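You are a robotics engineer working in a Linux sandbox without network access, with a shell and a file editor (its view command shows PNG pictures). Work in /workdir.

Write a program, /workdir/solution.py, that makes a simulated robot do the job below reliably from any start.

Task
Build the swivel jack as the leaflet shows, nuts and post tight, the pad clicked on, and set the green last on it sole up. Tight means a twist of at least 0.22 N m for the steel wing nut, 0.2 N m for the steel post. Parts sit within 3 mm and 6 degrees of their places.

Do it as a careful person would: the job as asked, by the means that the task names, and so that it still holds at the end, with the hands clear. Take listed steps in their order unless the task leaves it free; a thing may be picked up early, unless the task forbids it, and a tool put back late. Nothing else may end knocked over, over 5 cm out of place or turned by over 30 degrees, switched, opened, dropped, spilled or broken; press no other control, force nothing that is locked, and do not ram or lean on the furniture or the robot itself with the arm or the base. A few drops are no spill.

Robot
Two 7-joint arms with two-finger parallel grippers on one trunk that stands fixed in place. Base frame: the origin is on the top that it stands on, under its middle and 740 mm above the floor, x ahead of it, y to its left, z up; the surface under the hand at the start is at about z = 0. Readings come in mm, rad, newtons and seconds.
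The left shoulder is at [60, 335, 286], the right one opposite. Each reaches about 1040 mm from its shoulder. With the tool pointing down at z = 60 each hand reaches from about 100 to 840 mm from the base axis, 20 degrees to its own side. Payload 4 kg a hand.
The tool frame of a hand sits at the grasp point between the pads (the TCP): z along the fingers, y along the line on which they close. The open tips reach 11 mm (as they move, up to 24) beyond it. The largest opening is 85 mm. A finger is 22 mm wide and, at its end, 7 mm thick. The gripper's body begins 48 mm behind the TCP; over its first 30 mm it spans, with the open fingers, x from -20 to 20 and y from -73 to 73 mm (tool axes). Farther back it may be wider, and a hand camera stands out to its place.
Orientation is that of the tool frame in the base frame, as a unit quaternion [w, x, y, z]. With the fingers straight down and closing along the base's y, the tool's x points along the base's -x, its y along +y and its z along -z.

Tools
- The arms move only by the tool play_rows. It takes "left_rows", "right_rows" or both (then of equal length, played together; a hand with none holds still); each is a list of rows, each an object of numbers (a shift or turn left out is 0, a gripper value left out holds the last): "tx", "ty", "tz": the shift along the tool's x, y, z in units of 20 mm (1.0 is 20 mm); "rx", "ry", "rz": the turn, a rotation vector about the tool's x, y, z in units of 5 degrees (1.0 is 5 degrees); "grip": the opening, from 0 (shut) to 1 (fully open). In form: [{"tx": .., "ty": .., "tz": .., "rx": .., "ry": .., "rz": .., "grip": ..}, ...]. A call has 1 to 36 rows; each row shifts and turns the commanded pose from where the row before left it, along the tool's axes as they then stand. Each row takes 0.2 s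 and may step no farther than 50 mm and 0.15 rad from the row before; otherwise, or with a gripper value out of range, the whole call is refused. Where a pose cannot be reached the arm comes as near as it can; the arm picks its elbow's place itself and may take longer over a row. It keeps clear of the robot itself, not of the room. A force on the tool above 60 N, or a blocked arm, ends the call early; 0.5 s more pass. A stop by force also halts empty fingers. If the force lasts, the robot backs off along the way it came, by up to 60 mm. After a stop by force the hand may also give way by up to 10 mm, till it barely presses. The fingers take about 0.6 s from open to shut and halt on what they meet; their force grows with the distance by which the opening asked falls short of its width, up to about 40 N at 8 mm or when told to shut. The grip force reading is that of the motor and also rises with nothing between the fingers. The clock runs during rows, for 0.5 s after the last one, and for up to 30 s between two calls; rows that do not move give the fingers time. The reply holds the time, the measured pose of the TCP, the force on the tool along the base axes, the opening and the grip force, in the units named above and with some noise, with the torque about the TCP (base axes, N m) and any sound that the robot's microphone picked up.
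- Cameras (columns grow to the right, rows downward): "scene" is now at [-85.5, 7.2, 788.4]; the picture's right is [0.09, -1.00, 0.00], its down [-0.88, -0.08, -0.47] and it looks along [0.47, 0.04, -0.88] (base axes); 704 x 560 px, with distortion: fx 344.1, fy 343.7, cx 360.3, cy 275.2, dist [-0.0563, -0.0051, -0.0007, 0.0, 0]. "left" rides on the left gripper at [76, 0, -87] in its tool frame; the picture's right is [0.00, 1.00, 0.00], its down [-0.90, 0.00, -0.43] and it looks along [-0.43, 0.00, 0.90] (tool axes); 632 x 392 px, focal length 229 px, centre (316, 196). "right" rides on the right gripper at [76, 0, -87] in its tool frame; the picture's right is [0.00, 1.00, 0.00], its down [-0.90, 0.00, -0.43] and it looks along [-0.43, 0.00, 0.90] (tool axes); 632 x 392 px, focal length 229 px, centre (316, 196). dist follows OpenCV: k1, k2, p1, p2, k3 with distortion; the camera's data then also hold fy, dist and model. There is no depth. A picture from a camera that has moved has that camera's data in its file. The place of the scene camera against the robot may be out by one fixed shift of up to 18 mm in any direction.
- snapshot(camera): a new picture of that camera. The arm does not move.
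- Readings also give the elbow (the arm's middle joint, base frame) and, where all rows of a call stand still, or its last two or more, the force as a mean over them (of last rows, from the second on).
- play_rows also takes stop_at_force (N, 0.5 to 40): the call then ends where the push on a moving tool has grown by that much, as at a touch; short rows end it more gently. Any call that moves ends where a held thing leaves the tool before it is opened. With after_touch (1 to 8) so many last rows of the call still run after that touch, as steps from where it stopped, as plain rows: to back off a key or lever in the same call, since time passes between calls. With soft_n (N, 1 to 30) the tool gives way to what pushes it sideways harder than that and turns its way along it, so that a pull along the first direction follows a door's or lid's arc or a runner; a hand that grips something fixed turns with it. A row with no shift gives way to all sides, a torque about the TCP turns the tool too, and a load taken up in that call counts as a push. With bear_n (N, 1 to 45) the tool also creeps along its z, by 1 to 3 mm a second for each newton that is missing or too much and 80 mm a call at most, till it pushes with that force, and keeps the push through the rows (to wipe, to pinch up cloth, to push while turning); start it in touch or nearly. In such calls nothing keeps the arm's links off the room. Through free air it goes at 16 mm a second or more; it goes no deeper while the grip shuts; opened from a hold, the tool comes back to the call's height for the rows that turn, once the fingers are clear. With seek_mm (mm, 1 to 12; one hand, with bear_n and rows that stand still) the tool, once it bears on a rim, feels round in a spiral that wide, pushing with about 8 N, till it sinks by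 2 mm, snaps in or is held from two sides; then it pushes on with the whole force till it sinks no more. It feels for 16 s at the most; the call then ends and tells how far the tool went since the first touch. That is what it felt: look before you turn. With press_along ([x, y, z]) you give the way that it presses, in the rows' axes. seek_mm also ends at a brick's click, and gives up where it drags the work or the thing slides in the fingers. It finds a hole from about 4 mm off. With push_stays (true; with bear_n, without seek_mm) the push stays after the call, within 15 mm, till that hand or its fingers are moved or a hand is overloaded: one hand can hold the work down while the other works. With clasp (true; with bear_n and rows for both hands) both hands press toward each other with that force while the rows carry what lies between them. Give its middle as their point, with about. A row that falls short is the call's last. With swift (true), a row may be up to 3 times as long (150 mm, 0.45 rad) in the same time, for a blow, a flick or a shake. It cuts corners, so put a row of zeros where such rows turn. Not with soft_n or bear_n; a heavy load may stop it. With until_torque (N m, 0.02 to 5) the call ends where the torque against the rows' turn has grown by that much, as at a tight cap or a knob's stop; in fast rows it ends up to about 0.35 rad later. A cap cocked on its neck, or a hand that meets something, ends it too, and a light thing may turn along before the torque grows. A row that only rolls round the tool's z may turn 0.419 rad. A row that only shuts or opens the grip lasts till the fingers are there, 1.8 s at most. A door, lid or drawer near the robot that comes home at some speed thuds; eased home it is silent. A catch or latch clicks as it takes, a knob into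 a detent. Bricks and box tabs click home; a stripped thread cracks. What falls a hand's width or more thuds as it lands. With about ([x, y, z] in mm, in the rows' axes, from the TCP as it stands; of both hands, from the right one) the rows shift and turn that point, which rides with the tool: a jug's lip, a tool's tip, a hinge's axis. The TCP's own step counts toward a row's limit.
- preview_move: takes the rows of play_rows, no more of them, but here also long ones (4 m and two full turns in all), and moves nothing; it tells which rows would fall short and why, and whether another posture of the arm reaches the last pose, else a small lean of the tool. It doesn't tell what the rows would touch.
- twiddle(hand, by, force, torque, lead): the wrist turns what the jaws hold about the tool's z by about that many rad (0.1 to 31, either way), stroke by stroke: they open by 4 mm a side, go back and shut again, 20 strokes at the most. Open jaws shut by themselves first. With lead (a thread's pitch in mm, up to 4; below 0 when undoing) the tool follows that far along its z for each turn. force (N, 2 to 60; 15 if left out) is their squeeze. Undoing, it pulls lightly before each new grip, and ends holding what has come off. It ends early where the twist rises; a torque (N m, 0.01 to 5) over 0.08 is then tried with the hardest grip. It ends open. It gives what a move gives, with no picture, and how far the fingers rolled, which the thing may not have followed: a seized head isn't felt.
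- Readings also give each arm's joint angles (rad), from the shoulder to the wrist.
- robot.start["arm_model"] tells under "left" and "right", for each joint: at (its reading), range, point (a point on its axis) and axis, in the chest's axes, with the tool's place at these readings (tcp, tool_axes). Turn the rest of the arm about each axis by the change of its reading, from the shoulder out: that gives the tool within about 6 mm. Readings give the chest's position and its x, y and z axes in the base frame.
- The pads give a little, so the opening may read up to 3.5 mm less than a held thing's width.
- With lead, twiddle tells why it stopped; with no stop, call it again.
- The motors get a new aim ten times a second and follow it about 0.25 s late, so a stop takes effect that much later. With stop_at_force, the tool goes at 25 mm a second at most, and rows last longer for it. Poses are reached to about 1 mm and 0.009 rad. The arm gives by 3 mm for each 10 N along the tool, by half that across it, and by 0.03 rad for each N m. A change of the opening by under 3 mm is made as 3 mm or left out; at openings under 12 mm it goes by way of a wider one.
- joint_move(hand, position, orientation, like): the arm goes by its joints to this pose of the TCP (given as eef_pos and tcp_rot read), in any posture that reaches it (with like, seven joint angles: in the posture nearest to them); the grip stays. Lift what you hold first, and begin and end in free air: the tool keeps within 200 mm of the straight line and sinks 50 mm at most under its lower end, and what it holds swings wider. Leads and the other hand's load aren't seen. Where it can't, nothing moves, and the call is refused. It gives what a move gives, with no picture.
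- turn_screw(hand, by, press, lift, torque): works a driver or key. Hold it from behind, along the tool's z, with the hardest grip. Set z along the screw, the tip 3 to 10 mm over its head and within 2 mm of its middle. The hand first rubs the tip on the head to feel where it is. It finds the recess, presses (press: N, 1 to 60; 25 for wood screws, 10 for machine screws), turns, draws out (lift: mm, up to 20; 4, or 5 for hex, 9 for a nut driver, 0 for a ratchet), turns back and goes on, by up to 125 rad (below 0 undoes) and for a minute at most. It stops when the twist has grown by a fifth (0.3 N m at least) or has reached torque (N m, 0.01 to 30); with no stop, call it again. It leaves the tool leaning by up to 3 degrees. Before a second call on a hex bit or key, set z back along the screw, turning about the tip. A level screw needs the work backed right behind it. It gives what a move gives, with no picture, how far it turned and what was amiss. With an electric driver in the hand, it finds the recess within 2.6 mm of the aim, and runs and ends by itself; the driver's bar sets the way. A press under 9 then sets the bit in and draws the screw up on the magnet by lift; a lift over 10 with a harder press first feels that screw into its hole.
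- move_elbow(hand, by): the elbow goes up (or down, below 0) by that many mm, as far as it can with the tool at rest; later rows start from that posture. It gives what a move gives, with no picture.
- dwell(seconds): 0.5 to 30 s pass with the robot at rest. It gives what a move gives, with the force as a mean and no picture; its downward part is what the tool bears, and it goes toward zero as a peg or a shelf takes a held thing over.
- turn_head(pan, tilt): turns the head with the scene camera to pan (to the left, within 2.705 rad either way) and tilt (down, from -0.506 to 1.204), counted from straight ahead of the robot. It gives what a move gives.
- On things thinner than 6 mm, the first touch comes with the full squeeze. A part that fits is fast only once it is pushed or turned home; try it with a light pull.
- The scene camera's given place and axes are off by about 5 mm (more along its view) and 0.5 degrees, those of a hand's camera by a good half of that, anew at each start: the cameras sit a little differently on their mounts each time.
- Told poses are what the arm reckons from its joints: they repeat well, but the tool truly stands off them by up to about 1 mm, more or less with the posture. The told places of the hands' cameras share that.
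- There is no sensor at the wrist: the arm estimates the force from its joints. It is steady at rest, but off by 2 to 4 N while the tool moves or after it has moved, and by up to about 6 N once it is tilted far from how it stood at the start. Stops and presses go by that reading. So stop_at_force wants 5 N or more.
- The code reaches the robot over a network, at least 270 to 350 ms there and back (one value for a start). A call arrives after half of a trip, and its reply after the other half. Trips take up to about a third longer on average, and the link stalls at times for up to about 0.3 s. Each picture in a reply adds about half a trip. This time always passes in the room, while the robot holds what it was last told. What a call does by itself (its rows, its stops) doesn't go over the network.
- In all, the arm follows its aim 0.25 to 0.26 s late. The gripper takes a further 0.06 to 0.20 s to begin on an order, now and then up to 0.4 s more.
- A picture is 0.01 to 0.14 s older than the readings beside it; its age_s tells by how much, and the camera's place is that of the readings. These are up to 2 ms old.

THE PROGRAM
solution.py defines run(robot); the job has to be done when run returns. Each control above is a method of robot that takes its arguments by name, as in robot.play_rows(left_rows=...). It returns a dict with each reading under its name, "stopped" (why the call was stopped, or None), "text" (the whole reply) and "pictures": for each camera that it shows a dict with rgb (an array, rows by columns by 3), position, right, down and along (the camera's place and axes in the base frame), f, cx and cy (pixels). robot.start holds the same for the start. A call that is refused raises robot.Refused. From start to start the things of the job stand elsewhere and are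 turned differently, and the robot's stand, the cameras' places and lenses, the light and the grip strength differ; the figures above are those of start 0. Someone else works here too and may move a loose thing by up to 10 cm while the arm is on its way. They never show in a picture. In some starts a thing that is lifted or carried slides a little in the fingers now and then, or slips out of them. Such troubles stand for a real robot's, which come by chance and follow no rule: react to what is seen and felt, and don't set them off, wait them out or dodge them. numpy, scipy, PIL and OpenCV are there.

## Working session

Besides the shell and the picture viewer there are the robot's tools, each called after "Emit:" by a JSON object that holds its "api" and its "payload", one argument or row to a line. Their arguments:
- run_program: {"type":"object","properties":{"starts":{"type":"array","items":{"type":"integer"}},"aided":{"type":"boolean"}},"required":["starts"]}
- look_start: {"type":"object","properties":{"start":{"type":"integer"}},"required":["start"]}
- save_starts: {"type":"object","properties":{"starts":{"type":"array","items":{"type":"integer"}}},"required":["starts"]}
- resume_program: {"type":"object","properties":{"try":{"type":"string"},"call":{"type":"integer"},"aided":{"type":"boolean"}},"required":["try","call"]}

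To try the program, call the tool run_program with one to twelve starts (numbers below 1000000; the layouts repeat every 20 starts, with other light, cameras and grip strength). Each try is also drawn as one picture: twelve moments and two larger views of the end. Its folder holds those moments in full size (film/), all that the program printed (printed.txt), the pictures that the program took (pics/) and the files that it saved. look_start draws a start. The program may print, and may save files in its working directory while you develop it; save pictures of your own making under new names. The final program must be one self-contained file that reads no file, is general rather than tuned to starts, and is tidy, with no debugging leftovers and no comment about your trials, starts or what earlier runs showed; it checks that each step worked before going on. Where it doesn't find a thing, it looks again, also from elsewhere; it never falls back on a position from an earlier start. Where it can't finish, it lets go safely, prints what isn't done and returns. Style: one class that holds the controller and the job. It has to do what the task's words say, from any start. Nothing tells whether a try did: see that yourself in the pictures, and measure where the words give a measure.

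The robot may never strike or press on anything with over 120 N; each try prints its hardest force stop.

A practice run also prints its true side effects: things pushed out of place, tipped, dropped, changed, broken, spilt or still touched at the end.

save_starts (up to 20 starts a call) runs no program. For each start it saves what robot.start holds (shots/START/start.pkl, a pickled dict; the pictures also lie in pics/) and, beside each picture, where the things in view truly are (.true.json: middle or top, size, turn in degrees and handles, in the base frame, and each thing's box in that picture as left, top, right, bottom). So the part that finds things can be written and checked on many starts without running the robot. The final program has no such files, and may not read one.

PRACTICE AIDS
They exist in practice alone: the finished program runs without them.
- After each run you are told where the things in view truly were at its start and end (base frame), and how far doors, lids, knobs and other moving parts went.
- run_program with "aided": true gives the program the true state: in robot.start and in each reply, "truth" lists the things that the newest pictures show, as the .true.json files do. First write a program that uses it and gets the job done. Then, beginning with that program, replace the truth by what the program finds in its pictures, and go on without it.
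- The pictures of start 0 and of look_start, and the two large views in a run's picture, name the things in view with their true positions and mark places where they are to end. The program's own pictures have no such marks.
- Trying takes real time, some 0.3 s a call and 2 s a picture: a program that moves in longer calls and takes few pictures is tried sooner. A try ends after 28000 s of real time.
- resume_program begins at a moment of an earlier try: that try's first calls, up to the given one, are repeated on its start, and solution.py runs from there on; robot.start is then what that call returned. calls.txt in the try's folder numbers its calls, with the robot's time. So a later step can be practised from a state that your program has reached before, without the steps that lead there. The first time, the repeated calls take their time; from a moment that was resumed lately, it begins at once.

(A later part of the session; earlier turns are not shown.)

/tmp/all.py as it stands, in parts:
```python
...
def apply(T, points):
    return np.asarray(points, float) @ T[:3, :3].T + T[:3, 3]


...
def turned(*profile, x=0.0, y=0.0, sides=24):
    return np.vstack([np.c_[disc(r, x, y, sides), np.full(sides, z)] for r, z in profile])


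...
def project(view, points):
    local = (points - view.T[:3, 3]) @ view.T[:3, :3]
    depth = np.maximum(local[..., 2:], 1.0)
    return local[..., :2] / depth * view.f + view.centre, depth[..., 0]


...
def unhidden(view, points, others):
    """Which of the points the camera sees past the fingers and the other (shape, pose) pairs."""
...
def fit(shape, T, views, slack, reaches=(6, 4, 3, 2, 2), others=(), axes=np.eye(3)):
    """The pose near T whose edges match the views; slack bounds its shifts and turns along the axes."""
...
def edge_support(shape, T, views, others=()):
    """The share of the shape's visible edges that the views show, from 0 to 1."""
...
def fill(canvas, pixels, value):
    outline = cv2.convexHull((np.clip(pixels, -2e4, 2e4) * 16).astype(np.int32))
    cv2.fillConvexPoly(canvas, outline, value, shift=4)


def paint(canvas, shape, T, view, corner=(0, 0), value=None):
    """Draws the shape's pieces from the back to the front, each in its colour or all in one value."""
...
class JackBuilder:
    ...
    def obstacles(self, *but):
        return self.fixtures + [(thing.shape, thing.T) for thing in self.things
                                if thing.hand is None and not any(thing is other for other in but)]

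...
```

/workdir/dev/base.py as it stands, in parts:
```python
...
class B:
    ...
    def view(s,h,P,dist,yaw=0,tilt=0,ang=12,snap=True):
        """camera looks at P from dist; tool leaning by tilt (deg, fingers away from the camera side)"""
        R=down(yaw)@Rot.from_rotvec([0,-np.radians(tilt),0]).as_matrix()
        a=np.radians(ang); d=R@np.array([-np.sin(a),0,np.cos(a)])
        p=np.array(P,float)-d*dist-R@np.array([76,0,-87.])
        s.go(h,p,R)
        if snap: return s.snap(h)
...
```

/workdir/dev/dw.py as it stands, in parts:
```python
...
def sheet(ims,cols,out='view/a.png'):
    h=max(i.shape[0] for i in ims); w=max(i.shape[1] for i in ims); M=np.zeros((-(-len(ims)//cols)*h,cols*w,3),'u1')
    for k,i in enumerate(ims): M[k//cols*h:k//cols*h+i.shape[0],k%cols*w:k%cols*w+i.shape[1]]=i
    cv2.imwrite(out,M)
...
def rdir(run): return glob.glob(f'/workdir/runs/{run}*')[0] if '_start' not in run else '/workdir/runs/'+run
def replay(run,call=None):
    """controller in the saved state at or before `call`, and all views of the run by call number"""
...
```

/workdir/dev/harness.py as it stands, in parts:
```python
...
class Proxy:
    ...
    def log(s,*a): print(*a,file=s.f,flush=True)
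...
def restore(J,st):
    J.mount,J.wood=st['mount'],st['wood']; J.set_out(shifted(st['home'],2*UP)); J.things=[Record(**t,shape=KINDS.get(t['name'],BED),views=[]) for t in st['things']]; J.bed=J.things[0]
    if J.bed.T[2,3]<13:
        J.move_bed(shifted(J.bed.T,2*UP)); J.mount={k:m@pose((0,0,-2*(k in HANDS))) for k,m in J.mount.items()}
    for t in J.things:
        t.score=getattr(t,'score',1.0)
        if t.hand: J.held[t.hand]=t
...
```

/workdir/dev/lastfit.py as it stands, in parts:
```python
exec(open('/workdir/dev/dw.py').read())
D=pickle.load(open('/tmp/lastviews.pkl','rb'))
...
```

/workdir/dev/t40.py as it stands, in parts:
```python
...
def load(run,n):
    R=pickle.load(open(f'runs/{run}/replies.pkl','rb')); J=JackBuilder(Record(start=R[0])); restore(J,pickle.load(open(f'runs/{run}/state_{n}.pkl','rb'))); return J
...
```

```bash
cd /workdir; cat src/e_arm.py dev/dw.py dev/harness.py dev/mk.py dev/s_full.py dev/lq.sh
```

```text
# ---------------------------------------------------------------- the arms and hands

SHOULDERS = {"left": np.array([60.0, 335.0, 286.0]), "right": np.array([60.0, -335.0, 286.0])}
UPPER_ARM, FOREARM, WRIST = 420.8, 314.4, 309.5
JOINT_RANGE = np.array([[-3.05, -2.19, -3.05, 0.04, -3.05, -2.04, -3.05], [3.05, 2.19, 3.05, 2.53, 3.05, 2.04, 3.05]])
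CAMERA = np.array([76.0, 0.0, -87.0])
FULLY_OPEN = 85.0
GIVE = 0.3  # mm per newton along the tool
LEANS = [0] + [side * lean for lean in (12, 24, 36, 43, 50, 66, 78, 90, 102, 114, 130) for side in (1, -1)]


def partner(hand):
    return "right" if hand == "left" else "left"


def finger_tip(width):
    """How far the tips reach beyond the TCP at this opening."""
    return np.sqrt(57.15 ** 2 - (width / 2 - 5.8) ** 2) - 32.8


@lru_cache(maxsize=None)
def hand_model(width):
    half, tip, knuckle = width / 2, finger_tip(width), 65 + width / 8.5
    finger = [(half, tip), (half + 7, tip), (half + 13, tip - 30), (half, tip - 38)]
    links = [(half + 3, tip - 38), (half + 16, tip - 28), (half + 35, tip - 40), (knuckle, -57), (knuckle, -85),
             (12, -85), (12, -60)]
    pieces = [[(x, side * y, z) for y, z in outline for x in (-thick, thick)]
              for outline, thick in ((finger, 11), (links, 20)) for side in (-1, 1)]
    pieces += [np.vstack([box((-20, 20), (-42, 42), (-47,)), turned((42, -66), (42, -160), sides=12)]),
               turned((50, -160), (50, -360), sides=12), box((44, 102), (-19, 19), (-130, -72)),
               box((-60, -30), (-28, 28), (-118, -68)), box((30, 85), (-49, 49), (-162, -124))]
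    shape = model([(GREY, piece) for piece in pieces], step=9)
    shape.in_view = Record(solids=shape.solids[:5], corners=shape.corners)
    return shape


def hand_shape(width):
    return hand_model(int(np.clip(round(width), 0, FULLY_OPEN)))


def wrist_of(T):
    return T[:3, 3] - WRIST * T[:3, 2]


def euler_pairs(M):
    """Both z-y-z angle triples of each rotation."""
    a, c = np.arctan2(M[:, 1, 2], M[:, 0, 2]), np.arctan2(M[:, 2, 1], -M[:, 2, 0])
    b = np.arccos(np.clip(M[:, 2, 2], -1, 1))
    both = np.stack([np.c_[a, b, c], np.c_[a + np.pi, -b, c + np.pi]], 1)
    return (both + np.pi) % (2 * np.pi) - np.pi


def postures(hand, T):
    """Joint angles that put the tool at T, each with a strain that grows toward limits and a low elbow."""
    span = wrist_of(T) - SHOULDERS[hand]
    length = np.linalg.norm(span)
    if not 252 < length < UPPER_ARM + FOREARM - 12:
        return np.zeros((1, 7)), np.array([np.inf])
    way, swivel = span / length, np.radians(np.arange(-60.0, 61, 15))[:, None]
    along = (UPPER_ARM ** 2 - FOREARM ** 2 + length ** 2) / (2 * length)
    high = unit(UP - way * way[2])
    out = np.cos(swivel) * high + np.sin(swivel) * np.cross(way, high)
    elbow = way * along + np.sqrt(UPPER_ARM ** 2 - along ** 2) * out
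    upper, fore, hinge = elbow / UPPER_ARM, (span - elbow) / FOREARM, np.cross(out, way)
    first, second = (np.stack([np.cross(hinge, link), hinge, link], -1) for link in (upper, fore))
    joints = np.zeros((len(swivel), 2, 2, 7))
    joints[..., :3] = euler_pairs(first)[:, :, None]
    joints[..., 3] = np.arccos(upper[0] @ fore[0])
    joints[..., 4:] = euler_pairs(second.transpose(0, 2, 1) @ (T[:3, :3] * (-1, -1, 1)))[:, None]
    side = 1 if hand == "left" else -1
    joints = joints.reshape(-1, 7) * (-side, 1, side, 1, side, 1, side)
    room = np.minimum(joints - JOINT_RANGE[0], JOINT_RANGE[1] - joints)
    strain = (10 * np.maximum(0, 0.5 - room - 0.25 * np.eye(7)[3]) ** 2).sum(1) + np.repeat(swivel ** 2, 4)
    strain += 2 * np.maximum(0, np.abs(joints[:, [2, 4]]) - 1.4).sum(1) + max(0, length - 620) / 70
    return joints, np.where(room.min(1) > 0.03, strain, np.inf)


def strain_at(hand, *poses):
    return max(postures(hand, T)[1].min() for T in poses)


def wrapped(angle):
    return (angle + 180) % 360 - 180


def yaw_between(A, B):
    """The turn about the vertical that brings A nearest to B."""
    R = B[:3, :3] @ A[:3, :3].T
    return np.degrees(np.arctan2(R[1, 0] - R[0, 1], R[0, 0] + R[1, 1]))


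def bearing(hand, T):
    return heading(wrist_of(T) - SHOULDERS[hand])


def winding(hand, T):
    """About how far the wrist is rolled from the middle of its range, where the camera faces outward."""
    return wrapped(yaw_between(pointing_down(180), T) - bearing(hand, T))


def overwound(hand, T):
    return max(0, abs(winding(hand, T)) - 140) / 15


def between(A, B, step=45.0, turn_step=8.0, yaw=None, count=None):
    """Poses from A (left out) to B on a straight line, turning by `yaw` about the vertical on the way."""
    yaw = yaw_between(A, B) if yaw is None else yaw
    rest, shift = turn_between(spin(yaw) @ A, B), B[:3, 3] - A[:3, 3]
    count = count or max(1, np.ceil(max(np.linalg.norm(shift) / step, (abs(yaw) + np.linalg.norm(rest)) / turn_step)))
    return [pose(A[:3, 3] + t * shift, (spin(t * yaw) @ A @ pose(turn=t * rest))[:3, :3])
            for t in np.arange(1, count + 1) / count]


def unwound(hand, A, B):
    """The turn about the vertical from A to B that keeps the wrist within its range."""
    short = yaw_between(A, B)
    roll = winding(hand, B) - winding(hand, A) + wrapped(bearing(hand, B) - bearing(hand, A))
    return short + 360 * round((roll - short) / 360)


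def upright(T):
    return twisted(T, 0, tip_over(T[:3, 2], -UP), T[:3, 3])


def course(hand, start, goal, height=0.0, detour=0.0, pace=(45.0, 8.0), erect=True):
    """A way up to the height, across and down again. Far moves are best made erect, so that the wrist can't flip."""
    high = [shifted(T, max(0, height - T[2, 3]) * UP) for T in (start, goal)]
    far, turn = gap(start, goal)
    level = [upright(T) if erect and slant_of(T) > 25 and (far > 150 or turn > 30) else T for T in high]
    outward = unit((start[:3, 3] + goal[:3, 3] - 2 * SHOULDERS[hand]) * (1, 1, 0) + (150, 0, 0))
    middle = [shifted(between(*level, yaw=unwound(hand, *level), count=2)[0], detour * outward)] * (detour > 0)
    corners, way = [start, high[0], level[0], *middle, level[1], high[1], goal], [start]
    for A, B in zip(corners, corners[1:]):
        if max(gap(A, B)) > 0.01:
            way += between(A, B, *pace, unwound(hand, A, B))
    return way


def rolled(T, angle, step=23.0):
    """Poses that roll the tool about its own z, clockwise as seen from behind."""
    count = np.ceil(abs(angle) / step)
    return [T @ spin(angle * i / count) for i in np.arange(1, count + 1)]


def part_way(A, B, share):
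    return A @ pose(share * (inverse(A) @ B)[:3, 3], share * turn_between(A, B))


def rows_through(poses):
    """The rows of play_rows that lead from the first pose through the others."""
    steps = [np.r_[(inverse(A) @ B)[:3, 3] / 20, turn_between(A, B) / 5] for A, B in zip(poses, poses[1:])]
    return [dict(zip(("tx", "ty", "tz", "rx", "ry", "rz"), step.round(5).tolist())) for step in steps]


def parked(hand, reach=410, height=290, lean=0, aside=48):
    outward = spin(aside if hand == "left" else -aside)
    return shifted(outward @ pose((reach, 0, height)) @ pointing_down(180, lean), SHOULDERS[hand] * (1, 1, 0))


def viewing(point, yaw, lean, distance):
    """The tool's pose from which its camera sees the point well clear of the fingers."""
    T = pointing_down(yaw, lean)
    return shifted(T, point - apply(T, CAMERA + distance * unit(np.array([-0.25, 0.0, 1.0]))))


import sys,glob,json,pickle,time;sys.path.append('/workdir/dev')
import os; os.chdir('/workdir')
_s=''.join(open(_f).read() for _f in sorted(glob.glob('/workdir/src/[a-k]_*.py'))); open('/tmp/all.py','w').write(_s); exec(compile(_s,'/tmp/all.py','exec'))
import cam
np.set_printoptions(suppress=True,precision=2,linewidth=200)
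def mkview(p):
    c=cam.load(p); R=np.column_stack([c['right'],c['down'],c['along']]); R=Rotation.from_matrix(R).as_matrix()
    v=Record(name=p,rgb=c['rgb'],T=pose(c['position'],R),f=c['f'],centre=np.array([c['cx']-.5,c['cy']-.5])); v.told=v.T.copy()
    v.tones=cv2.GaussianBlur(np.sqrt(c['rgb'].astype('f4')/255),(0,0),.6)
    free=np.ones(c['rgb'].shape[:2],np.uint8)
    cv2.fillPoly(free,[np.array([[0,392],[0,380],[85,302],[150,285],[212,225],[250,225],[250,270],[228,310],[228,345],[405,345],[405,310],[385,270],[385,225],[430,225],[490,285],[550,300],[632,370],[632,392]])],0)
    v.free=free>0
    return v
def views(run,cam_): return [mkview(f[:-4]) for f in sorted(glob.glob(f'runs/{run}/pics/*_{cam_}.png'))]
def asc(v): return dict(position=v.T[:3,3],right=v.T[:3,0],down=v.T[:3,1],along=v.T[:3,2],f=v.f,cx=v.centre[0]+.5,cy=v.centre[1]+.5,rgb=v.rgb)
def overlay(v,items,size=300,others=(),pad=1.25,text=None):
    shape,T=items[0]; px,_=project(v,apply(T,shape.corners)); c=(px.min(0)+px.max(0))/2; S=size/(min(700,np.ptp(px,axis=0).max()*pad)+6)
    M=np.array([[S,0,size/2-S*c[0]],[0,S,size/2-S*c[1]]]); im=cv2.warpAffine(v.rgb[:,:,::-1],M,(size,size),flags=cv2.INTER_CUBIC)
    for shape,T in items:
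        for p in project(v,apply(T,shape.points[visible_edges(shape,T,v,others)]))[0]:
            q=(p*S+M[:,2]); cv2.circle(im,tuple((q*16).astype(int)),12,(255,0,255),-1,cv2.LINE_AA,4)
    cv2.putText(im,text or getattr(v,'name','').split('/')[-1],(2,10),0,.35,(0,255,255),1)
    return im
def sheet(ims,cols,out='view/a.png'):
    h=max(i.shape[0] for i in ims); w=max(i.shape[1] for i in ims); M=np.zeros((-(-len(ims)//cols)*h,cols*w,3),'u1')
    for k,i in enumerate(ims): M[k//cols*h:k//cols*h+i.shape[0],k%cols*w:k%cols*w+i.shape[1]]=i
    cv2.imwrite(out,M)
def rv(T): return np.r_[T[:3,3],np.degrees(Rotation.from_matrix(T[:3,:3]).as_rotvec())]
def truth(n):
    T={}
    for f in glob.glob(f'shots/{n%20}/pics/*.true.json'):
        for x in json.load(open(f))['things']: T[(x['name'],tuple(x['centre']))]=x
    return list(T.values())
def truebed(n):
    p=[t for t in truth(n) if t['name']=='brass last pin'][0]['centre']; return pose((p[0]-186.9,p[1]+189.9,14),(0,0,-90))
def near(V,P,n,dmax=300):
    out=[(np.linalg.norm(v.T[:3,3]-P),i) for i,v in enumerate(V) if unhidden(v,P+box((-12,12),(-12,12),(0,)),()).all()]
    return [V[i] for d,i in sorted(out)[:n] if d<dmax]
exec(open('/workdir/dev/harness.py').read())
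NAMES={'spindle foot':'spindle foot','steel washer':'washer','index block':'index block','brass bearing ring':'bearing ring','swivel arm':'swivel arm','black collar':'collar','brass last pin':'brass pin','red index pin':'index pin','long toe sleeve':'sleeve','yellow spacer':'spacer','toe saddle':'saddle','green last':'last','steel wing nut':'wing nut','steel post':'post','rubber toe pad':'pad'}
def rdir(run): return glob.glob(f'/workdir/runs/{run}*')[0] if '_start' not in run else '/workdir/runs/'+run
def replay(run,call=None):
    """controller in the saved state at or before `call`, and all views of the run by call number"""
    d=rdir(run); R=pickle.load(open(d+'/replies.pkl','rb')); J=JackBuilder(Record(start=R[0]))
    ns=sorted(int(f.split('_')[-1][:-4]) for f in glob.glob(d+'/state_*.pkl')); base=ns[-1]-len(R)+1
    n=ns[0] if call is None else max([k for k in ns if k<=call] or ns[:1]); restore(J,pickle.load(open(f'{d}/state_{n}.pkl','rb')))
    snaps=[i for i,r in enumerate(R) if isinstance(r,dict) and i and r.get('name','snapshot' if r.get('pictures') else '')=='snapshot']
    files=sorted(glob.glob(d+'/pics/*.png'))[-len(snaps):] if snaps else []; V={}
    for i,r in enumerate(R):
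        if isinstance(r,dict) and 'left_eef_pos' in r: J.reading=r
        if i in snaps:
            f=files[snaps.index(i)]; h=f.split('_')[-1][:-4]; c=dict(r['pictures'][h]); c['rgb']=cam.load(f[:-4])['rgb']; v=J.view_of(h,c); v.rgb=c['rgb']; v.name=f'#{i+base} {h}'; v.hand=h; v.tool=J.tool(h) if h in HANDS else None; v.reading=J.reading; V[i+base]=v
    return J,V
def compare(J,n):
    out=[]
    for t in truth(n):
        if t['name'] not in NAMES: continue
        c=[(np.linalg.norm(apply(x.T,x.shape.middle)-t['centre']),x) for x in J.things if x.name==NAMES[t['name']]]
        if not c: out.append(f"{t['name']} MISSING {t['centre']}"); continue
        d,x=min(c,key=lambda a:a[0]); tl=tilt_of(x.T)
        if d>2.5 or abs(tl-t['tilt'])>5 or x.score<.25: out.append(f"{x.name} d{d:.1f} tilt {tl:.0f}/{t['tilt']} s{x.score:.2f}")
    return out

# ---- dev harness
import pickle, time, traceback, sys
np.set_printoptions(suppress=True, precision=1, linewidth=220)
def rv(T): return np.r_[T[:3,3],np.degrees(Rotation.from_matrix(T[:3,:3]).as_rotvec())]
class Proxy:
    def __init__(s, robot, base=0):
        s.r=robot; s.pics=0; s.h='left'; s.start=robot.start; s.Refused=robot.Refused; s.n=base; s.rec=[s.strip(robot.start)]; s.f=open('log.txt','w'); s.t=robot.start.get('time_s',0); s.cpu=time.process_time()
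    def strip(s,o): return {k:({c:{a:b for a,b in p.items() if a!='rgb'} for c,p in v.items()} if k=='pictures' else v) for k,v in o.items()}
    def log(s,*a): print(*a,file=s.f,flush=True)
    def __getattr__(s,name):
        def f(**kw):
            cpu=time.process_time()-s.cpu
            try: o=getattr(s.r,name)(**kw)
            except s.Refused as e: s.n+=1; s.log('REFUSED',name,e); s.rec.append(str(e)); raise
            s.rec.append(s.strip(o)); s.cpu=time.process_time()
            s.n+=1; s.rec[-1]['kw']=kw; s.rec[-1]['name']=name
            h=s.h=kw.get('hand') or ('left' if 'left_rows' in kw else 'right' if 'right_rows' in kw else s.h); opt={k:(len(v) if k.endswith('rows') else v) for k,v in kw.items() if k not in('position','orientation','like','press_along')}
            if h+'_eef_pos' in o:
                s.t=o['time_s']; extra=[l for l in o['text'].split('\n') if not l.startswith(('left_','right_','left joints','right joints','time_s','chest','head','truth'))]
                s.log(f"#{s.n} t{s.t:.0f} c{cpu:.0f} {name if name!='play_rows' else ''} {' '.join(f'{k}={v}' for k,v in opt.items())} p{o[h+'_eef_pos']} F{o[h+'_wrist_force']} M{o[h+'_moment']} w{o[h+'_gripper_width']} g{o[h+'_grasp_force']} q{np.round(o[h+'_joint angles'],1).tolist()}",' '.join(extra).replace("the force on the tool changed by as much as was asked; the commanded pose now lies on the row's line, as far along as the tool got","FORCE")[:330])
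            elif name=='snapshot': s.pics+=1; s.log(f'#{s.n} c{cpu:.0f} pic{s.pics}')
            elif 'every row is in' not in o['text']: s.log(f"#{s.n} c{cpu:.1f} {name} {opt}", o['text'][:200].replace('\n',' ') if name!='snapshot' and 'every row is in' not in o['text'] else '')
            return o
        return f
def state_of(J):
    def th(t): return {k:v for k,v in vars(t).items() if k not in('shape','views')}
    return dict(mount=J.mount,wood=J.wood,home=J.fixtures[-1][1],things=[th(t) for t in J.things])
def restore(J,st):
    J.mount,J.wood=st['mount'],st['wood']; J.set_out(shifted(st['home'],2*UP)); J.things=[Record(**t,shape=KINDS.get(t['name'],BED),views=[]) for t in st['things']]; J.bed=J.things[0]
    if J.bed.T[2,3]<13:
        J.move_bed(shifted(J.bed.T,2*UP)); J.mount={k:m@pose((0,0,-2*(k in HANDS))) for k,m in J.mount.items()}
    for t in J.things:
        t.score=getattr(t,'score',1.0)
        if t.hand: J.held[t.hand]=t
def brief(x):
    if isinstance(x,np.ndarray) and x.shape==(4,4): return str(rv(x))
    if isinstance(x,Record):
        if hasattr(x,'name') and hasattr(x,'T'): return f"<{x.name} {rv(x.T)} s{getattr(x,'score',0):.2f}>"
        if hasattr(x,'grip'): return f"<plan {x.hand} c{x.cost:.1f} at{rv(x.at)[:3]} lean{tilt_of(x.grip@pose(turn=(0,180,0))):.0f} slant{tilt_of(x.at@pose(turn=(0,180,0))):.0f} open{x.opening}>"
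        return '.'
    if isinstance(x,(float,np.floating)): return f'{x:.2f}'
    if isinstance(x,(list,tuple)): return '['+' '.join(map(brief,x[:4]))+']'
    return str(x)[:40]
def instrument(J,P):
    def wrap(name):
        g=getattr(J,name)
        def f(*a,**k):
            before={id(t):(t.T,getattr(t,'in_hand',None)) for t in J.things}; bed=J.bed.T if J.bed else None
            ob=getattr(a[1],'on_bed',None) if name=='refit' else None
            if name=='regard': t=J.held[a[0]]; o,os_=t.in_hand,t.seems
            washeld=name=='put_down' and J.held[a[0]]
            r=g(*a,**k); extra=''
            if name=='regard':
                sup,S=J.seeming(a[0],t.seems,a[1],(3,2,2)); mid=t.shape.middle
                P.log(f"    regard {t.name} {'SLID' if t.in_hand is not o else 'still'} {apply(S,mid)-apply(os_,mid)} turn {(os_[:3,:3]@turn_between(os_,S))[1]:.1f} sup {sup:.2f}"); return r
            if name=='note_held':
                t=a[1]; P.log(f"    held {t.name} w{t.width} in_hand {apply(t.in_hand,t.shape.middle)} seems {apply(t.seems,t.shape.middle)-apply(t.in_hand,t.shape.middle)} turn {(t.in_hand[:3,:3]@turn_between(t.in_hand,t.seems))[1]:.1f}"); return r
            if name in('untwist','unroll') and not r: return r
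            if name=='put_down' and not washeld: return r
            if name=='refit_bed': P.log(f"    refit_bed {(J.bed.T-bed)[:3,3]} yaw{yaw_between(bed,J.bed.T):.2f} sup{edge_support(BED,J.bed.T,[a[0]],J.obstacles(J.bed)+J.carried()):.2f} {r}"); return r
            if name=='pinpoint': P.log(f"    pinpoint moved {(r[0]-a[2])[:3,3]} share(tool) {J.tool(a[0])[:3,:3].T@r[1]} sup{edge_support(a[1],r[0],[a[3]],a[4]()):.2f}"); return r
            if name=='lower': P.log(f"    lower h={J.height_over(a[0],a[1]):.1f} of {a[2]} off(tool) {(J.tool(a[0])[:3,:3].T@(J.tool(a[0])-a[1])[:3,3])[:2]}"); return r
            if name=='refit':
                if a[1] is not J.bed: P.log(f"    refit {a[1].name} {(a[1].T-J.bed.T@ob)[:3,3]} sup{edge_support(a[1].shape,a[1].T,[a[0]],J.in_front_of(a[1])):.2f}")
                return r
            if name=='sight_last':
                t=J.held[a[0]]; T=J.tool(a[0])@t.in_hand; tr=[x for x in J.reading.get('truth',[]) if x['name']=='green last']
                P.log(f"    sight_last {r} moved hole {apply(t.in_hand,(LAST_HOLE,0,109))-apply(before[id(t)][1],(LAST_HOLE,0,109))} turn {turn_between(before[id(t)][1],t.in_hand)} centre {apply(T,t.shape.middle)} yaw {heading(T[:3,0]):.1f} tilt {tilt_of(T):.1f} pin {a[1].on.T[:3,3]}",[(x['centre'],x['yaw'],x['tilt']) for x in tr]); return r
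            if name=='confirm': extra=f"by {a[0].T[:3,3]-before[id(a[0])][0][:3,3]}"
            if name=='spot': extra=' '.join(brief(t) for t in J.things if id(t) not in before)
            if name!='spot' or extra: P.log('   ',name,' '.join(map(brief,a)) if name not in('refit','spot') else '','->',brief(r),extra)
            if name in STEPS: pickle.dump(state_of(J),open(f'state_{P.n}.pkl','wb')); P.log('=====',name,brief(a[0]) if a else '',f'done at call {P.n} t {P.t}')
            return r
        setattr(J,name,f)
    for name in TRACED+STEPS:
        if hasattr(J,name): wrap(name)
LAYOUTS={0: [444, 119, 295], 1: [482, 251, 311], 2: [369, 75, 325], 3: [442, 125, 253], 4: [433, 156, 294], 5: [407, 214, 299], 6: [364, 96, 340], 7: [438, 142, 349], 8: [413, 201, 346], 9: [458, -46, 360], 10: [470, 274, 328], 11: [468, 276, 257], 12: [411, 207, 313], 13: [422, 182, 284], 14: [404, 221, 332], 15: [449, 98, 317], 16: [460, -15, 361], 17: [456, 296, 343], 18: [443, 123, 280], 19: [435, 150, 355]}
def layout(P): return min(LAYOUTS,key=lambda n:np.abs(np.array(LAYOUTS[n])-P.start['left_eef_pos']).sum())
STEPS=['survey','fit_part','set_last']
TRACED=['spot','confirm','approach','take','regard','refit','lower','slide_in','seated','untwist','hand_over','screw_on','click_on','start_in','lock_arm','shift','press_wings','unroll','note_held','put_down','set_down','holds_fast','tighten','shun','refit_bed','pinpoint','twist','find_bed_again','perch','rescue','sight_last','ease_on']
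def run(robot):
    P=Proxy(robot,RESUME[0] if RESUME else 0); J=JackBuilder(P); instrument(J,P)
    try:
        if RESUME: restore(J,pickle.loads(RESUME[1]))
        script(J,P)
    except Exception:
        P.log(traceback.format_exc()); print(traceback.format_exc()[-300:])
    finally:
        pickle.dump(state_of(J),open(f'state_{P.n}.pkl','wb')); pickle.dump(P.rec,open('replies.pkl','wb')); P.log('end',P.n,'cpu',time.process_time())
"""mk.py [script.py [run call]] : builds solution.py; 'final' builds it without the harness"""
import sys,glob
src=''.join(open(f).read() for f in sorted(glob.glob('/workdir/src/[a-k]_*.py')))
if sys.argv[1:]==['final']: out=src+open('/workdir/src/z_run.py').read()
else:
    out=src+open('/workdir/dev/harness.py').read()
    out+=open(sys.argv[1]).read() if len(sys.argv)>1 else 'def script(J,P): J.build()\n'
    out+='RESUME=%r\n'%(None if len(sys.argv)<3 else (int(sys.argv[3]),open(f'/workdir/runs/{sys.argv[2]}/state_{sys.argv[3]}.pkl','rb').read()),)
open('/workdir/solution.py','w').write(out); compile(out,'s','exec')
def script(J,P):
    P.log("layout",layout(P)); build=J.build
    def traced():
        try: build()
        except Exception: P.log(traceback.format_exc()); raise
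    J.build=traced; J.work()
#!/bin/bash
# lq.sh run from to [width] : compact log
awk -v a=$2 -v b=$3 '/^#[0-9]+ /{n=substr($1,2)+0} n>=a && n<=b' /workdir/runs/$1/log.txt | grep -vE "^    confirm.*True|pic[0-9]+$|approach.*None|^    fit_part" | sed -E 's/ (l|r)(eft|ight)_rows=/ \1/; s/ q\[[^]]*\]//; s/, /,/g; s/  +/ /g; s/ g[0-9.]+//; s/ c0//; s/ M\[[^,]*,[^,]*,([^]]*)\]/ Mz\1/; s/stopped in row ([0-9]+) \([a-z]* hand\):/r\1/; s/; the commanded pose.*//; s/stop_at_force/sf/; s/until_torque/ut/; s/the torque grew by the amount asked/TORQUE/; s/\[ /[/g; s/take <.*> ->/take ->/; s/ -?0\. -?0\. / /g' | cut -c1-${4:-170}
```

```bash
cd /workdir; cat > dev/slides.py <<'EOF'
import sys,re,glob,pickle,numpy as np
from scipy.spatial.transform import Rotation
np.set_printoptions(suppress=True,precision=1,linewidth=200)
NAMES={'spindle foot':'spindle foot','steel washer':'washer','index block':'index block','brass bearing ring':'bearing ring','swivel arm':'swivel arm','black collar':'collar','brass last pin':'brass pin','red index pin':'index pin','long toe sleeve':'sleeve','yellow spacer':'spacer','toe saddle':'saddle','green last':'last','steel wing nut':'wing nut','steel post':'post','rubber toe pad':'pad'}
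for d in sorted(sum([glob.glob(f'runs/{a}*') for a in sys.argv[1:]],[])):
    try: R=pickle.load(open(d+'/replies.pkl','rb'))
    except Exception: continue
    n=0;hand=None;first=None
    def tr(n,name):
        r=R[n]; k=n
        while 'left_eef_pos' not in R[k] or isinstance(R[k],str): k-=1
        hand=r['kw']['camera']; p=np.array(R[k][hand+'_eef_pos']); M=Rotation.from_quat(np.roll(R[k][hand+'_tcp_rot'],-1)).as_matrix()
        c=[x for x in r.get('truth',[]) if NAMES.get(x['name'])==name]
        if not c: return None
        x=min(c,key=lambda x:np.linalg.norm(x['centre']-p)); return M.T@(x['centre']-p),x['tilt'],R[k][hand+'_gripper_width'],M[2]
    for l in open(d+'/log.txt'):
        m=re.match(r'#(\d+) c\d+ pic',l)
        if m: n=int(m[1])
        m=re.match(r'\s+held (.*) w[\d.]+ in_hand',l)
        if m: first=tr(n,m[1])
        m=re.match(r'\s+regard (.*) (SLID|still) (\[.*\]) turn (\S+) sup (\S+)',l)
        if m and first:
            now=tr(n,m[1])
            if now and (m[2]=='SLID' or np.linalg.norm(now[0]-first[0])>1.5): print(d[5:],n,m[1],m[2],m[3],m[4],'s',m[5],'| true',now[0]-first[0],'tilt',first[1],now[1],'w',first[2],now[2],'up',now[3])
            if now and m[2]=='SLID': first=now
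EOF
python3 dev/slides.py 015 016 017 018 019 2>&1 | cut -c1-190
```

```text
015_start1 61 spindle foot SLID [1.  0.5 0.6] 0.1 s 0.43 | true [1.  0.4 0. ] tilt 0 1 w 51.9 51.9 up [-0.2  0.  -1. ]
015_start5 190 wing nut SLID [-1.   0.3  4.2] -0.7 s 0.52 | true [-1.5  0.3  4.7] tilt 0 0 w 38.0 38.0 up [ 0.  0. -1.]
015_start6 509 index pin SLID [ 0.1  1.5 -0.2] 0.2 s 0.65 | true [-0.5  1.3  1.2] tilt 90 2 w 17.6 17.6 up [ 0.7 -0.  -0.7]
016_start17 72 last SLID [ 1.6 -0.2  3. ] 2.7 s 0.30 | true [-0.2  0.2 -0.6] tilt 91 179 w 64.4 64.4 up [-0. -0. -1.]
017_start20 173 wing nut still [ 1.2 -0.  -0.7] -1.7 s 0.50 | true [ 1.3 -0.2  1.1] tilt 0 0 w 37.7 37.7 up [ 0. -0. -1.]
017_start20 392 swivel arm SLID [-0.5  0.   0.8] 0.7 s 0.45 | true [-1.3  0.8  0.3] tilt 0 1 w 35.9 35.9 up [ 0.  0. -1.]
017_start21 585 spacer SLID [-0.3  0.9  0.8] 1.5 s 0.52 | true [-0.5  1.  -0.2] tilt 0 0 w 24.8 24.8 up [ 0. -0. -1.]
017_start21 669 last still [-0.3  0.2  0.1] -0.3 s 0.31 | true [-1.9 -1.1  1.2] tilt 90 179 w 66.0 66.0 up [-0. -0. -1.]
017_start22 474 brass pin SLID [-1.3  0.3  0.4] -2.6 s 0.58 | true [-0.1 -0.   0.4] tilt 0 0 w 9.9 9.9 up [ 0. -0. -1.]
017_start22 511 spacer SLID [-1.  -1.5  0.1] -0.2 s 0.52 | true [-0.1 -1.8 -0.8] tilt 0 0 w 24.8 24.8 up [-0. -0. -1.]
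017_start23 48 index block still [-0.5 -0.8  0.7] -0.5 s 0.33 | true [-0.7 -1.1  0.9] tilt 13 1 w 24.0 24.0 up [-0.2  0.  -1. ]
017_start23 272 wing nut still [-0.8 -0.1  0.1] -0.5 s 0.49 | true [-1.6 -0.2  0.6] tilt 0 0 w 38.1 38.1 up [ 0. -0. -1.]
017_start24 130 washer SLID [-0.5 -0.1 -0.8] 0.3 s 0.67 | true [-0.5 -0.  -1.8] tilt 0 0 w 22.1 21.8 up [ 0.  0. -1.]
017_start24 371 swivel arm SLID [-0.2 -0.7  1.1] 0.4 s 0.52 | true [0.5 0.  0.4] tilt 0 1 w 36.5 36.5 up [ 0.  0. -1.]
017_start24 555 sleeve SLID [ 0.4 -0.2  1.1] -0.1 s 0.52 | true [0.8 0.2 2.2] tilt 90 179 w 20.5 20.5 up [-0.7  0.  -0.7]
017_start24 675 last SLID [-0.7  0.7 -2.1] -1.0 s 0.22 | true [-2.3  0.4 -1.8] tilt 90 178 w 65.9 65.6 up [ 0. -0. -1.]
017_start24 690 last still [ 0.4 -0.1 -0.7] 0.7 s 0.15 | true [ 8.4 -0.1  2.2] tilt 178 167 w 65.6 65.6 up [ 0. -0. -1.]
017_start24 705 last still [-0.1  0.1 -0.6] 1.2 s 0.15 | true [ 8.7 -0.1  2.7] tilt 178 165 w 65.6 65.3 up [ 0. -0. -1.]
017_start25 284 wing nut SLID [-1.6  0.3 -0.7] -0.0 s 0.60 | true [-1.8  0.5  0.3] tilt 0 0 w 37.9 37.9 up [-0. -0. -1.]
017_start25 366 bearing ring SLID [-0.8 -0.2 -0.6] 0.4 s 0.67 | true [-0.4 -0.  -1. ] tilt 0 0 w 38.9 38.9 up [-0.2  0.  -1. ]
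017_start25 384 swivel arm SLID [-0.1  0.8  0.8] -0.2 s 0.46 | true [0.3 0.5 0.1] tilt 0 0 w 36.0 36.0 up [-0.  0. -1.]
017_start25 400 collar still [-1.3 -0.4  1.3] -0.5 s 0.66 | true [-1.3 -0.4  1.1] tilt 0 1 w 31.9 31.9 up [-0.2  0.  -1. ]
017_start25 584 spacer still [ 0.1 -0.2 -0.1] 0.0 s 0.60 | true [ 1.1 -0.5 -1.1] tilt 0 0 w 24.8 24.8 up [ 0.  0. -1.]
017_start26 159 wing nut still [-0.5 -0.1 -0.4] -0.3 s 0.40 | true [-1.2 -0.7  1. ] tilt 0 1 w 37.6 37.6 up [ 0.  0. -1.]
017_start26 560 brass pin SLID [-0.9  0.1  0. ] -3.3 s 0.51 | true [-0.2  0.8  0.3] tilt 0 0 w 10.1 10.1 up [ 0. -0. -1.]
017_start27 86 index block still [ 0.1 -0.  -0. ] -0.2 s 0.38 | true [ 1.9 -0.1 -0.2] tilt 18 0 w 23.9 23.9 up [-0.  0. -1.]
017_start27 396 wing nut still [-0.8 -0.3  0.9] -1.1 s 0.42 | true [-1.  -1.   0.9] tilt 0 0 w 37.7 37.7 up [ 0. -0. -1.]
Traceback (most recent call last):
  File "/workdir/dev/slides.py", line 20, in <module>
    if m: first=tr(n,m[1])
                ~~^^^^^^^^
  File "/workdir/dev/slides.py", line 10, in tr
    r=R[n]; k=n
      ~^^^
IndexError: list index out of range
```

```bash
cd /workdir; sed -i 's/    try: R=pickle.load(open(d+.\/replies.pkl.,.rb.))/    try: R=pickle.load(open(d+"\/replies.pkl","rb")); assert open(d+"\/log.txt").read(2000).count("#1 ")/' dev/slides.py; python3 dev/slides.py 017_start28 019 021 2>&1 | cut -c1-190; grep -n "washer" runs/019_start34/log.txt | head -30 | cut -c1-200
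```

```text
24:    spot  -> None <swivel arm [398.4 232.9  12.1   0.   -0.  -89.9] s0.54> <spindle foot [252.9 358.   12.2  -0.   -0.   89.9] s0.40> <saddle [ 422.4 -197.3   12.2    0.     0.    -3.2] s0.40> <pad
43:    confirm <washer [272.8 535.3  20.2  -0.    0.   -1.7] s0.36> . -> True by [ 0.1  2.4 -3.1]
100:    confirm <washer [223.1 535.2  20.2   0.   -0.   -5.5] s0.38> . -> True by [-0.4  2.1 -3.4]
101:    confirm <washer [273.1 535.2  20.1  -0.   -0.    1.8] s0.54> . -> True by [ 0.2 -0.1 -0. ]
102:    approach <washer [273.1 535.2  20.1  -0.   -0.    1.8] s0.54> . -> <plan left c2.5 at[279.6 535.2  39.7] lean24 slant24 open40> 
106:    held washer w22.0 in_hand [ 0.7  0.  18.2] seems [-1.6 -0.   2.1] turn -1.0
108:    take <washer [273.1 535.2  20.1  -0.   -0.    1.8] s0.54> <plan left c2.5 at[279.6 535.2  39.7] lean24 slant24 open40> -> True 
111:    regard washer SLID [-1.5 -0.1  3.6] turn -0.8 sup 0.63
123:    refit washer [-0.1 -0.   0. ] sup0.12
127:    refit washer [-0.   0.1  0. ] sup0.13
128:    seated <washer [198.1 233.3  33.9   0.    0.    0.1] s0.54> left [198.4 233.1  33.9   0.   -0.   -0. ] -> False 
132:    perch left <washer [198.1 233.3  33.9   0.    0.    0.1] s0.54> . -> None 
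133:    rescue left <washer [198.1 233.3  33.9   0.    0.    0.1] s0.54> . -> False 
136:    confirm <washer [223.4 535.2  20.2   0.   -0.   -5.1] s0.56> . -> True by [ 0.4 -0.  -0. ]
137:    approach <washer [223.4 535.2  20.2   0.   -0.   -5.1] s0.56> . -> <plan left c2.4 at[230.  535.2  39.7] lean24 slant24 open40> 
141:    held washer w22.0 in_hand [ 1.5 -0.2 18.7] seems [-1.5 -0.1  2. ] turn -0.6
143:    take <washer [223.4 535.2  20.2   0.   -0.   -5.1] s0.56> <plan left c2.4 at[230.  535.2  39.7] lean24 slant24 open40> -> True 
146:    regard washer SLID [-1.8  0.3  0.1] turn -0.7 sup 0.66
158:    refit washer [ 0.1 -0.  -0. ] sup0.14
162:    refit washer [ 0.1  0.  -0. ] sup0.11
163:    seated <washer [198.4 233.1  33.9   0.   -0.    0. ] s0.56> left [198.1 232.9  34.    0.   -0.   -0.1] -> False 
167:    perch left <washer [198.4 233.1  33.9   0.   -0.    0. ] s0.56> . -> [198.4 233.   33.4  -0.4   0.2 -90. ] 
170:    refit washer [ 0.1  0.  -0. ] sup0.20
171:    seated <washer [198.4 232.9  34.    0.   -0.  -90.1] s0.56> left [198.3 232.9  34.    0.   -0.  -90. ] -> True 
172:    rescue left <washer [198.4 232.9  34.    0.   -0.  -90.1] s0.56> . -> True 
173:    fit_part washer . -> <washer [198.4 232.9  34.    0.   -0.  -90.1] s0.56> 
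174:===== fit_part washer done at call 128 t 195.0
220:    self.fit_part("washer", self.place_on(stud, 0, 0, 20, 13, drop=10.7, fine=True, fix=self.start_in))
231:RuntimeError: the washer was not found
```

```bash
cd /workdir; cat > /tmp/t.py <<'EOF'
exec(open('/workdir/dev/dw.py').read())
ims=[]
J,V=replay('019_start34',128); print(list(V))
for k in (98,121): ims.append(V[k].rgb[:,:,::-1])
J,V=replay('015_start5',271); print([k for k in V if k>250])
for k in (271,274,277,322): ims.append(V[k].rgb[:,:,::-1])
sheet(ims,2)
EOF
python3 /tmp/t.py
```

```text
[5, 8, 11, 14, 17, 22, 25, 28, 31, 34, 50, 54, 58, 63, 66, 70, 74, 80, 81, 84, 88, 92, 98, 101, 104, 107, 111, 115, 121, 124, 127, 128, 133, 136, 139, 142, 145, 148, 153, 156, 159, 162, 165, 173, 176, 181, 184, 187]
[271, 274, 277, 282, 285, 290, 293, 296, 301, 306, 311, 314, 317, 322, 325, 328, 331, 334, 337, 345, 352, 357, 362, 367, 370, 373, 378, 381, 384, 387, 391]
```

View /workdir/view/a.png

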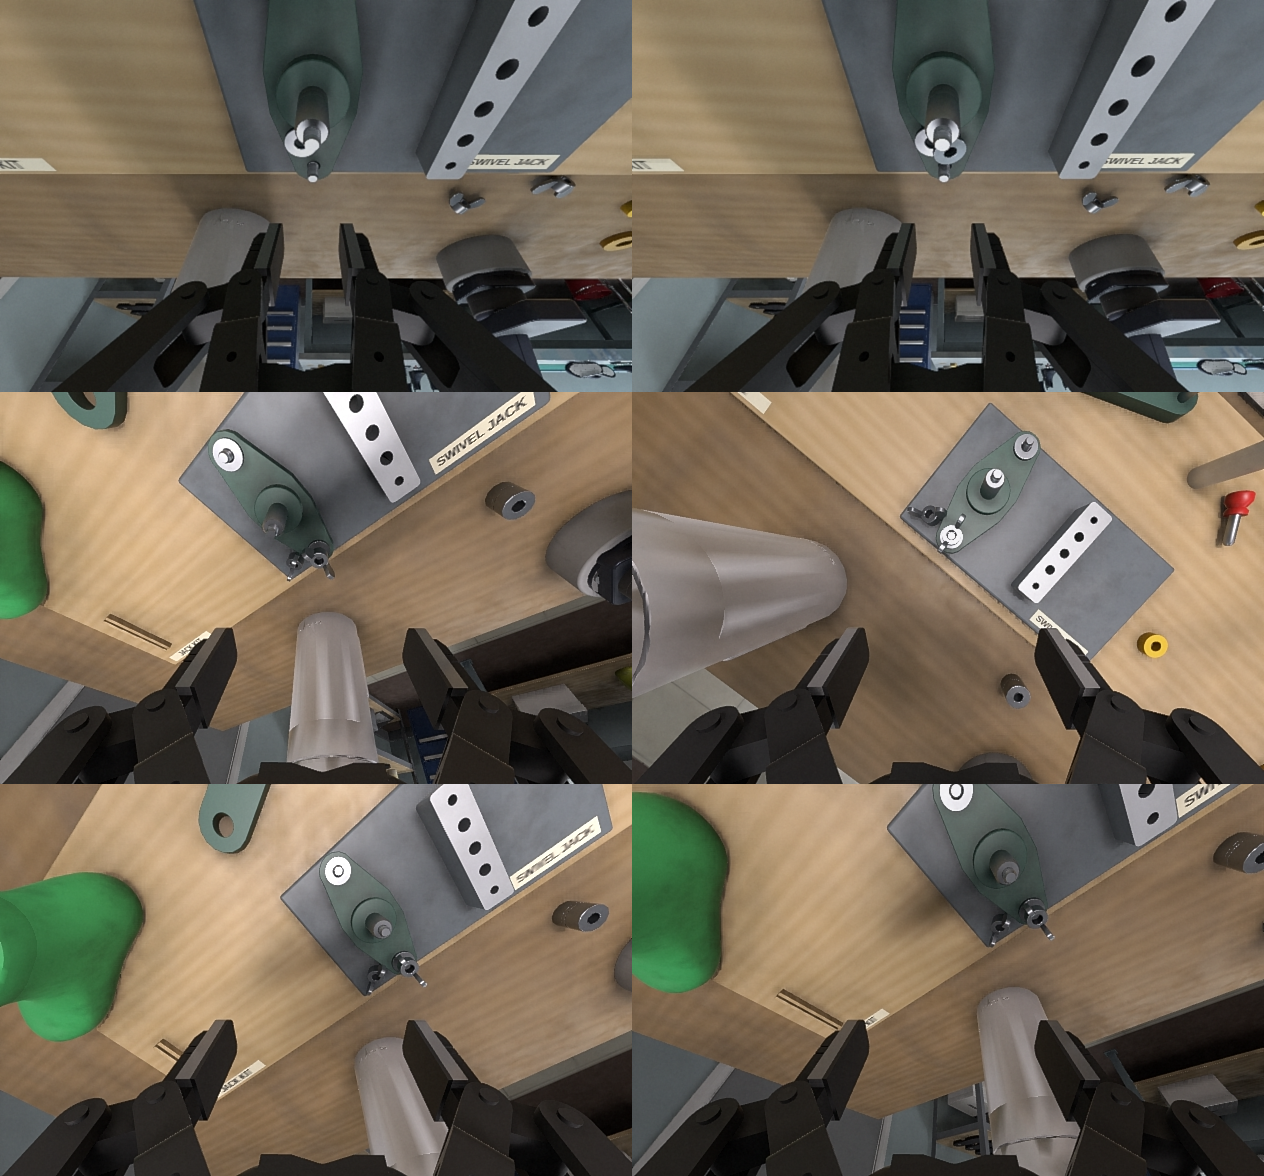

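```bash
cd /workdir; cat > /tmp/t.py <<'EOF'
import re,glob,collections
S=collections.defaultdict(list)
for d in sorted(glob.glob('/workdir/runs/01[4-9]*')):
    L=open(d+'/log.txt').read().split('\n') if glob.glob(d+'/log.txt') else []
    sups=[]
    for l in L:
        m=re.match(r'\s+refit (.*?) \[.*sup([\d.]+)',l)
        if m: sups.append((m[1],m[2]))
        m=re.match(r'\s+seated <(.*?) \[.*-> (\w+)',l)
        if m:
            s=[x for n,x in sups[-2:] if n==m[1]]
            S[m[1]].append('/'.join(x[2:] for x in s)+('' if m[2]=='True' else 'F('+d[-10:].replace('_start','_')+')')); sups=[]
        if l.startswith(('    lower','    take')): sups=[]
for k,v in S.items(): print(k,' '.join(sorted(v)))
EOF
python3 /tmp/t.py; grep -h -B2 "start_in" runs/017_*/log.txt runs/019_*/log.txt | grep -A1 -B1 "lower h=.* of 13" | grep -E "lower|stop_at_force" | sed -E 's/ q\[[^]]*\]//; s/.*(F\[[^]]*\]).* (w[0-9.]+).*g[0-9.]+/\1 \2/' | cut -c1-80 | paste - - | head -50
```

```text
index block 32 34 35 36 37 37 39 42 43 44 46 46 46 48 49 50 50 50 51 51 51 51 56 56 57 60 62
spindle foot 25 26 26 26 27 29 29 30 30 31 32 34 34 34 35 36 36 37 37 37 38 38 38 38 40 44 45
washer 12/13F(19_34) 12/14F(014_5) 14/11F(19_34) 20 26 29 33 36 39 39 42 43 44 46 50 50 50 50 51 51 51 54 54 54 54 54 54 57 59 59 59 59 60 60 61 61 62 62 63 64 64 65 65 66 67 67 68 68 68 69 70 71 71 71 72
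wing nut 19 24 27 30 31 36 36 38 38 40 40 41 41 41 42 43 44 45 45 47 47 48 49 49 50 51 51 52 52 55
bearing ring 29 40 44 50 53 54 56 58 59 61 62 63 65 68
swivel arm 26 30 33 35 36 37 38 39 39 39 40 41 49 51
collar 31 32 33 34 35 37 40 43 44 45 49 49 49 61
index pin 10/10F(014_1) 22 32 39 40 44 44 46 47 48 51 51 53 57
post 20 25 27 31 39 41 43 44 47 47 50 50 53 55
brass pin 11/52 27 29 30 31 31 33 44 46 50 51 52 54 57
sleeve 16 30 36 47 48 49 50 51 51 51 52 52 55 56
spacer 14/12F(014_1) 16 28 29 30 31 33 33 36 36 37 38 38 42 42 42 44 45 46 47 48 48 49 50 50 51 51 52
saddle 07/11F(014_1) 15/07F(014_6) 33 40 41 44 44 49 50 54 57 59 60 61
pad 12/19 22 44 46 54 56 59 62 65 65
    lower h=11.2 of 13 off(tool) [-2.  -0.1]	    lower h=10.3 of 13 off(tool) [-1.8 -0.2]
    lower h=11.2 of 13 off(tool) [-4.  -0.6]	F[0.7, -1.0, -1.0] w22.0 
    lower h=11.0 of 13 off(tool) [ 0.1 -0.2]	    lower h=11.1 of 13 off(tool) [ 0.4 -0.3]
    lower h=10.8 of 13 off(tool) [0.1 0.3]	F[0.0, 0.0, 1.1] w22.1 
    lower h=11.2 of 13 off(tool) [-2.2 -0.1]	    lower h=10.6 of 13 off(tool) [0.  0.7]
    lower h=10.2 of 13 off(tool) [-4.4  0.1]	    lower h=11.4 of 13 off(tool) [0.4 0.3]
F[0.2, 0.0, 0.5] w22.1 	    lower h=11.2 of 13 off(tool) [-4.6  0. ]
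    lower h=10.5 of 13 off(tool) [0.6 0. ]	    lower h=10.9 of 13 off(tool) [ 0.7 -0.3]
F[-0.2, 1.5, 0.5] w20.3 	    lower h=10.8 of 13 off(tool) [-0.2  0. ]
    lower h=10.0 of 13 off(tool) [-2.5  0.6]	F[0.9, -0.7, 0.3] w20.4 
    lower h=10.7 of 13 off(tool) [-0.1  0.2]	F[1.5, -0.7, -0.4] w22.1 
    lower h=11.2 of 13 off(tool) [-2.4  0.1]	    lower h=10.6 of 13 off(tool) [0.2 0.3]
    lower h=11.1 of 13 off(tool) [ 4.2 -0.1]	    lower h=10.7 of 13 off(tool) [0.3 0.4]
F[1.6, -2.5, 0.5] w22.1 	    lower h=10.3 of 13 off(tool) [-4.1  0.2]
F[0.5, -2.4, 0.8] w22.1 	    lower h=10.3 of 13 off(tool) [-0.   0.1]
    lower h=11.1 of 13 off(tool) [-0.3 -0.2]	    lower h=10.8 of 13 off(tool) [0.2 0.3]
    lower h=11.0 of 13 off(tool) [-2.  -0.1]	    lower h=10.1 of 13 off(tool) [ 0.3 -0.1]
    lower h=11.5 of 13 off(tool) [-3.9  0.4]	    lower h=11.8 of 13 off(tool) [-4.   0.9]
    lower h=10.1 of 13 off(tool) [ 0.7 -0.1]	    lower h=10.3 of 13 off(tool) [ 0.5 -0.3]
    lower h=10.6 of 13 off(tool) [-2.  -0.3]	    lower h=10.3 of 13 off(tool) [0.5 0.2]
F[1.1, -0.6, 0.3] w22.0 	    lower h=10.9 of 13 off(tool) [-2.2  0. ]
    lower h=10.5 of 13 off(tool) [0.5 0.3]	    lower h=10.7 of 13 off(tool) [-2.1  0.5]
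    lower h=11.0 of 13 off(tool) [-0.  -0.2]	    lower h=10.7 of 13 off(tool) [-4.2 -0.2]
    lower h=10.7 of 13 off(tool) [ 0.4 -0.3]	
```

```bash
cd /workdir; cat > /tmp/t.py <<'EOF'
exec(open('/workdir/dev/dw.py').read())
import re,collections
def share(shape,T,view,others):
    drawn=np.zeros(view.free.shape,np.uint8); paint(drawn,shape,T,view)
    for x,y,radius,low,high in shape.holes:
        if high is not None: fill(drawn,project(view,apply(T,turned((radius,high),x=x,y=y,sides=12)))[0],0)
    m=(drawn==shape.colour)&view.free
    return (view.colours[m]==shape.colour).mean() if m.any() else -1
P=collections.defaultdict(list);N=collections.defaultdict(list)
for run in sys.argv[1:]:
    d=rdir(run); steps=[(m[1],int(m[2])) for l in open(d+'/log.txt') for m in [re.match(r'===== fit_part (.*) done at call (\d+)',l)] if m]
    if not steps: continue
    J,V=replay(run,steps[-1][1]); prev=None; done=[]
    for name,n in steps:
        restore(J,pickle.load(open(f'{d}/state_{n}.pkl','rb')))
        key=lambda t:(t.name,tuple((t.on_bed[:3,3]/6).round()))
        c=[t for t in J.things if t.built and t.name==name and not any(t.name==a and np.linalg.norm(t.on_bed[:3,3]-b)<5 for a,b in done)]
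        if not c: continue
        t=c[0]; done.append((t.name,t.on_bed[:3,3])); v=V[max(k for k in V if k<=n)]; o=J.obstacles(t)
        P[name].append((edge_support(t.shape,t.T,[v],o),share(t.shape,t.T,v,o)))
        if prev is not None and unhidden(prev,apply(t.T,t.shape.skin[::5]),o).mean()>0.5:
            T=fit(t.shape,t.T,[prev],(0.4,0.4,0.02,0.01,0.01,0.5),(3,2,2),o); N[name].append((edge_support(t.shape,T,[prev],o),share(t.shape,T,prev,o)))
        prev=v
for k in P:
    f=lambda L:' '.join(f'{a*100:.0f},{b*100:.0f}' for a,b in sorted(L))
    print(k,'\n  +',f(P[k]),'\n  -',f(N[k]))
EOF
timeout 560 python3 /tmp/t.py 017_start2{0,1,2,3,4,5,6,7,8} 019_start3{0,1,2,3,5,6,7,8,9} 014_start6 2>&1 | tail -50
```

```text
Traceback (most recent call last):
  File "/tmp/t.py", line 13, in <module>
    J,V=replay(run,steps[-1][1]); prev=None; done=[]
        ~~~~~~^^^^^^^^^^^^^^^^^^
  File "<string>", line 52, in replay
IndexError: list index out of range
```

```bash
cd /workdir; for r in runs/017_* runs/019_* runs/014_start6; do echo $r $(ls $r/pics | wc -l) $(grep -c "pic[0-9]*$" $r/log.txt); done; df -h /workdir | tail -1
```

```text
runs/017_start20 236 115
runs/017_start21 236 115
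runs/017_start22 226 110
runs/017_start23 194 94
runs/017_start24 282 138
runs/017_start25 232 113
runs/017_start26 252 123
runs/017_start27 172 83
runs/017_start28 118 56
runs/017_start29 6 0
runs/019_start30 128 61
runs/019_start31 108 51
runs/019_start32 278 136
runs/019_start33 142 68
runs/019_start34 102 48
runs/019_start35 282 138
runs/019_start36 132 63
runs/019_start37 184 89
runs/019_start38 126 60
runs/019_start39 158 76
runs/014_start6 0 111
/dev/vda        252G  4.1G   78G   6% /ls: cannot access 'runs/014_start6/pics': No such file or directory
```

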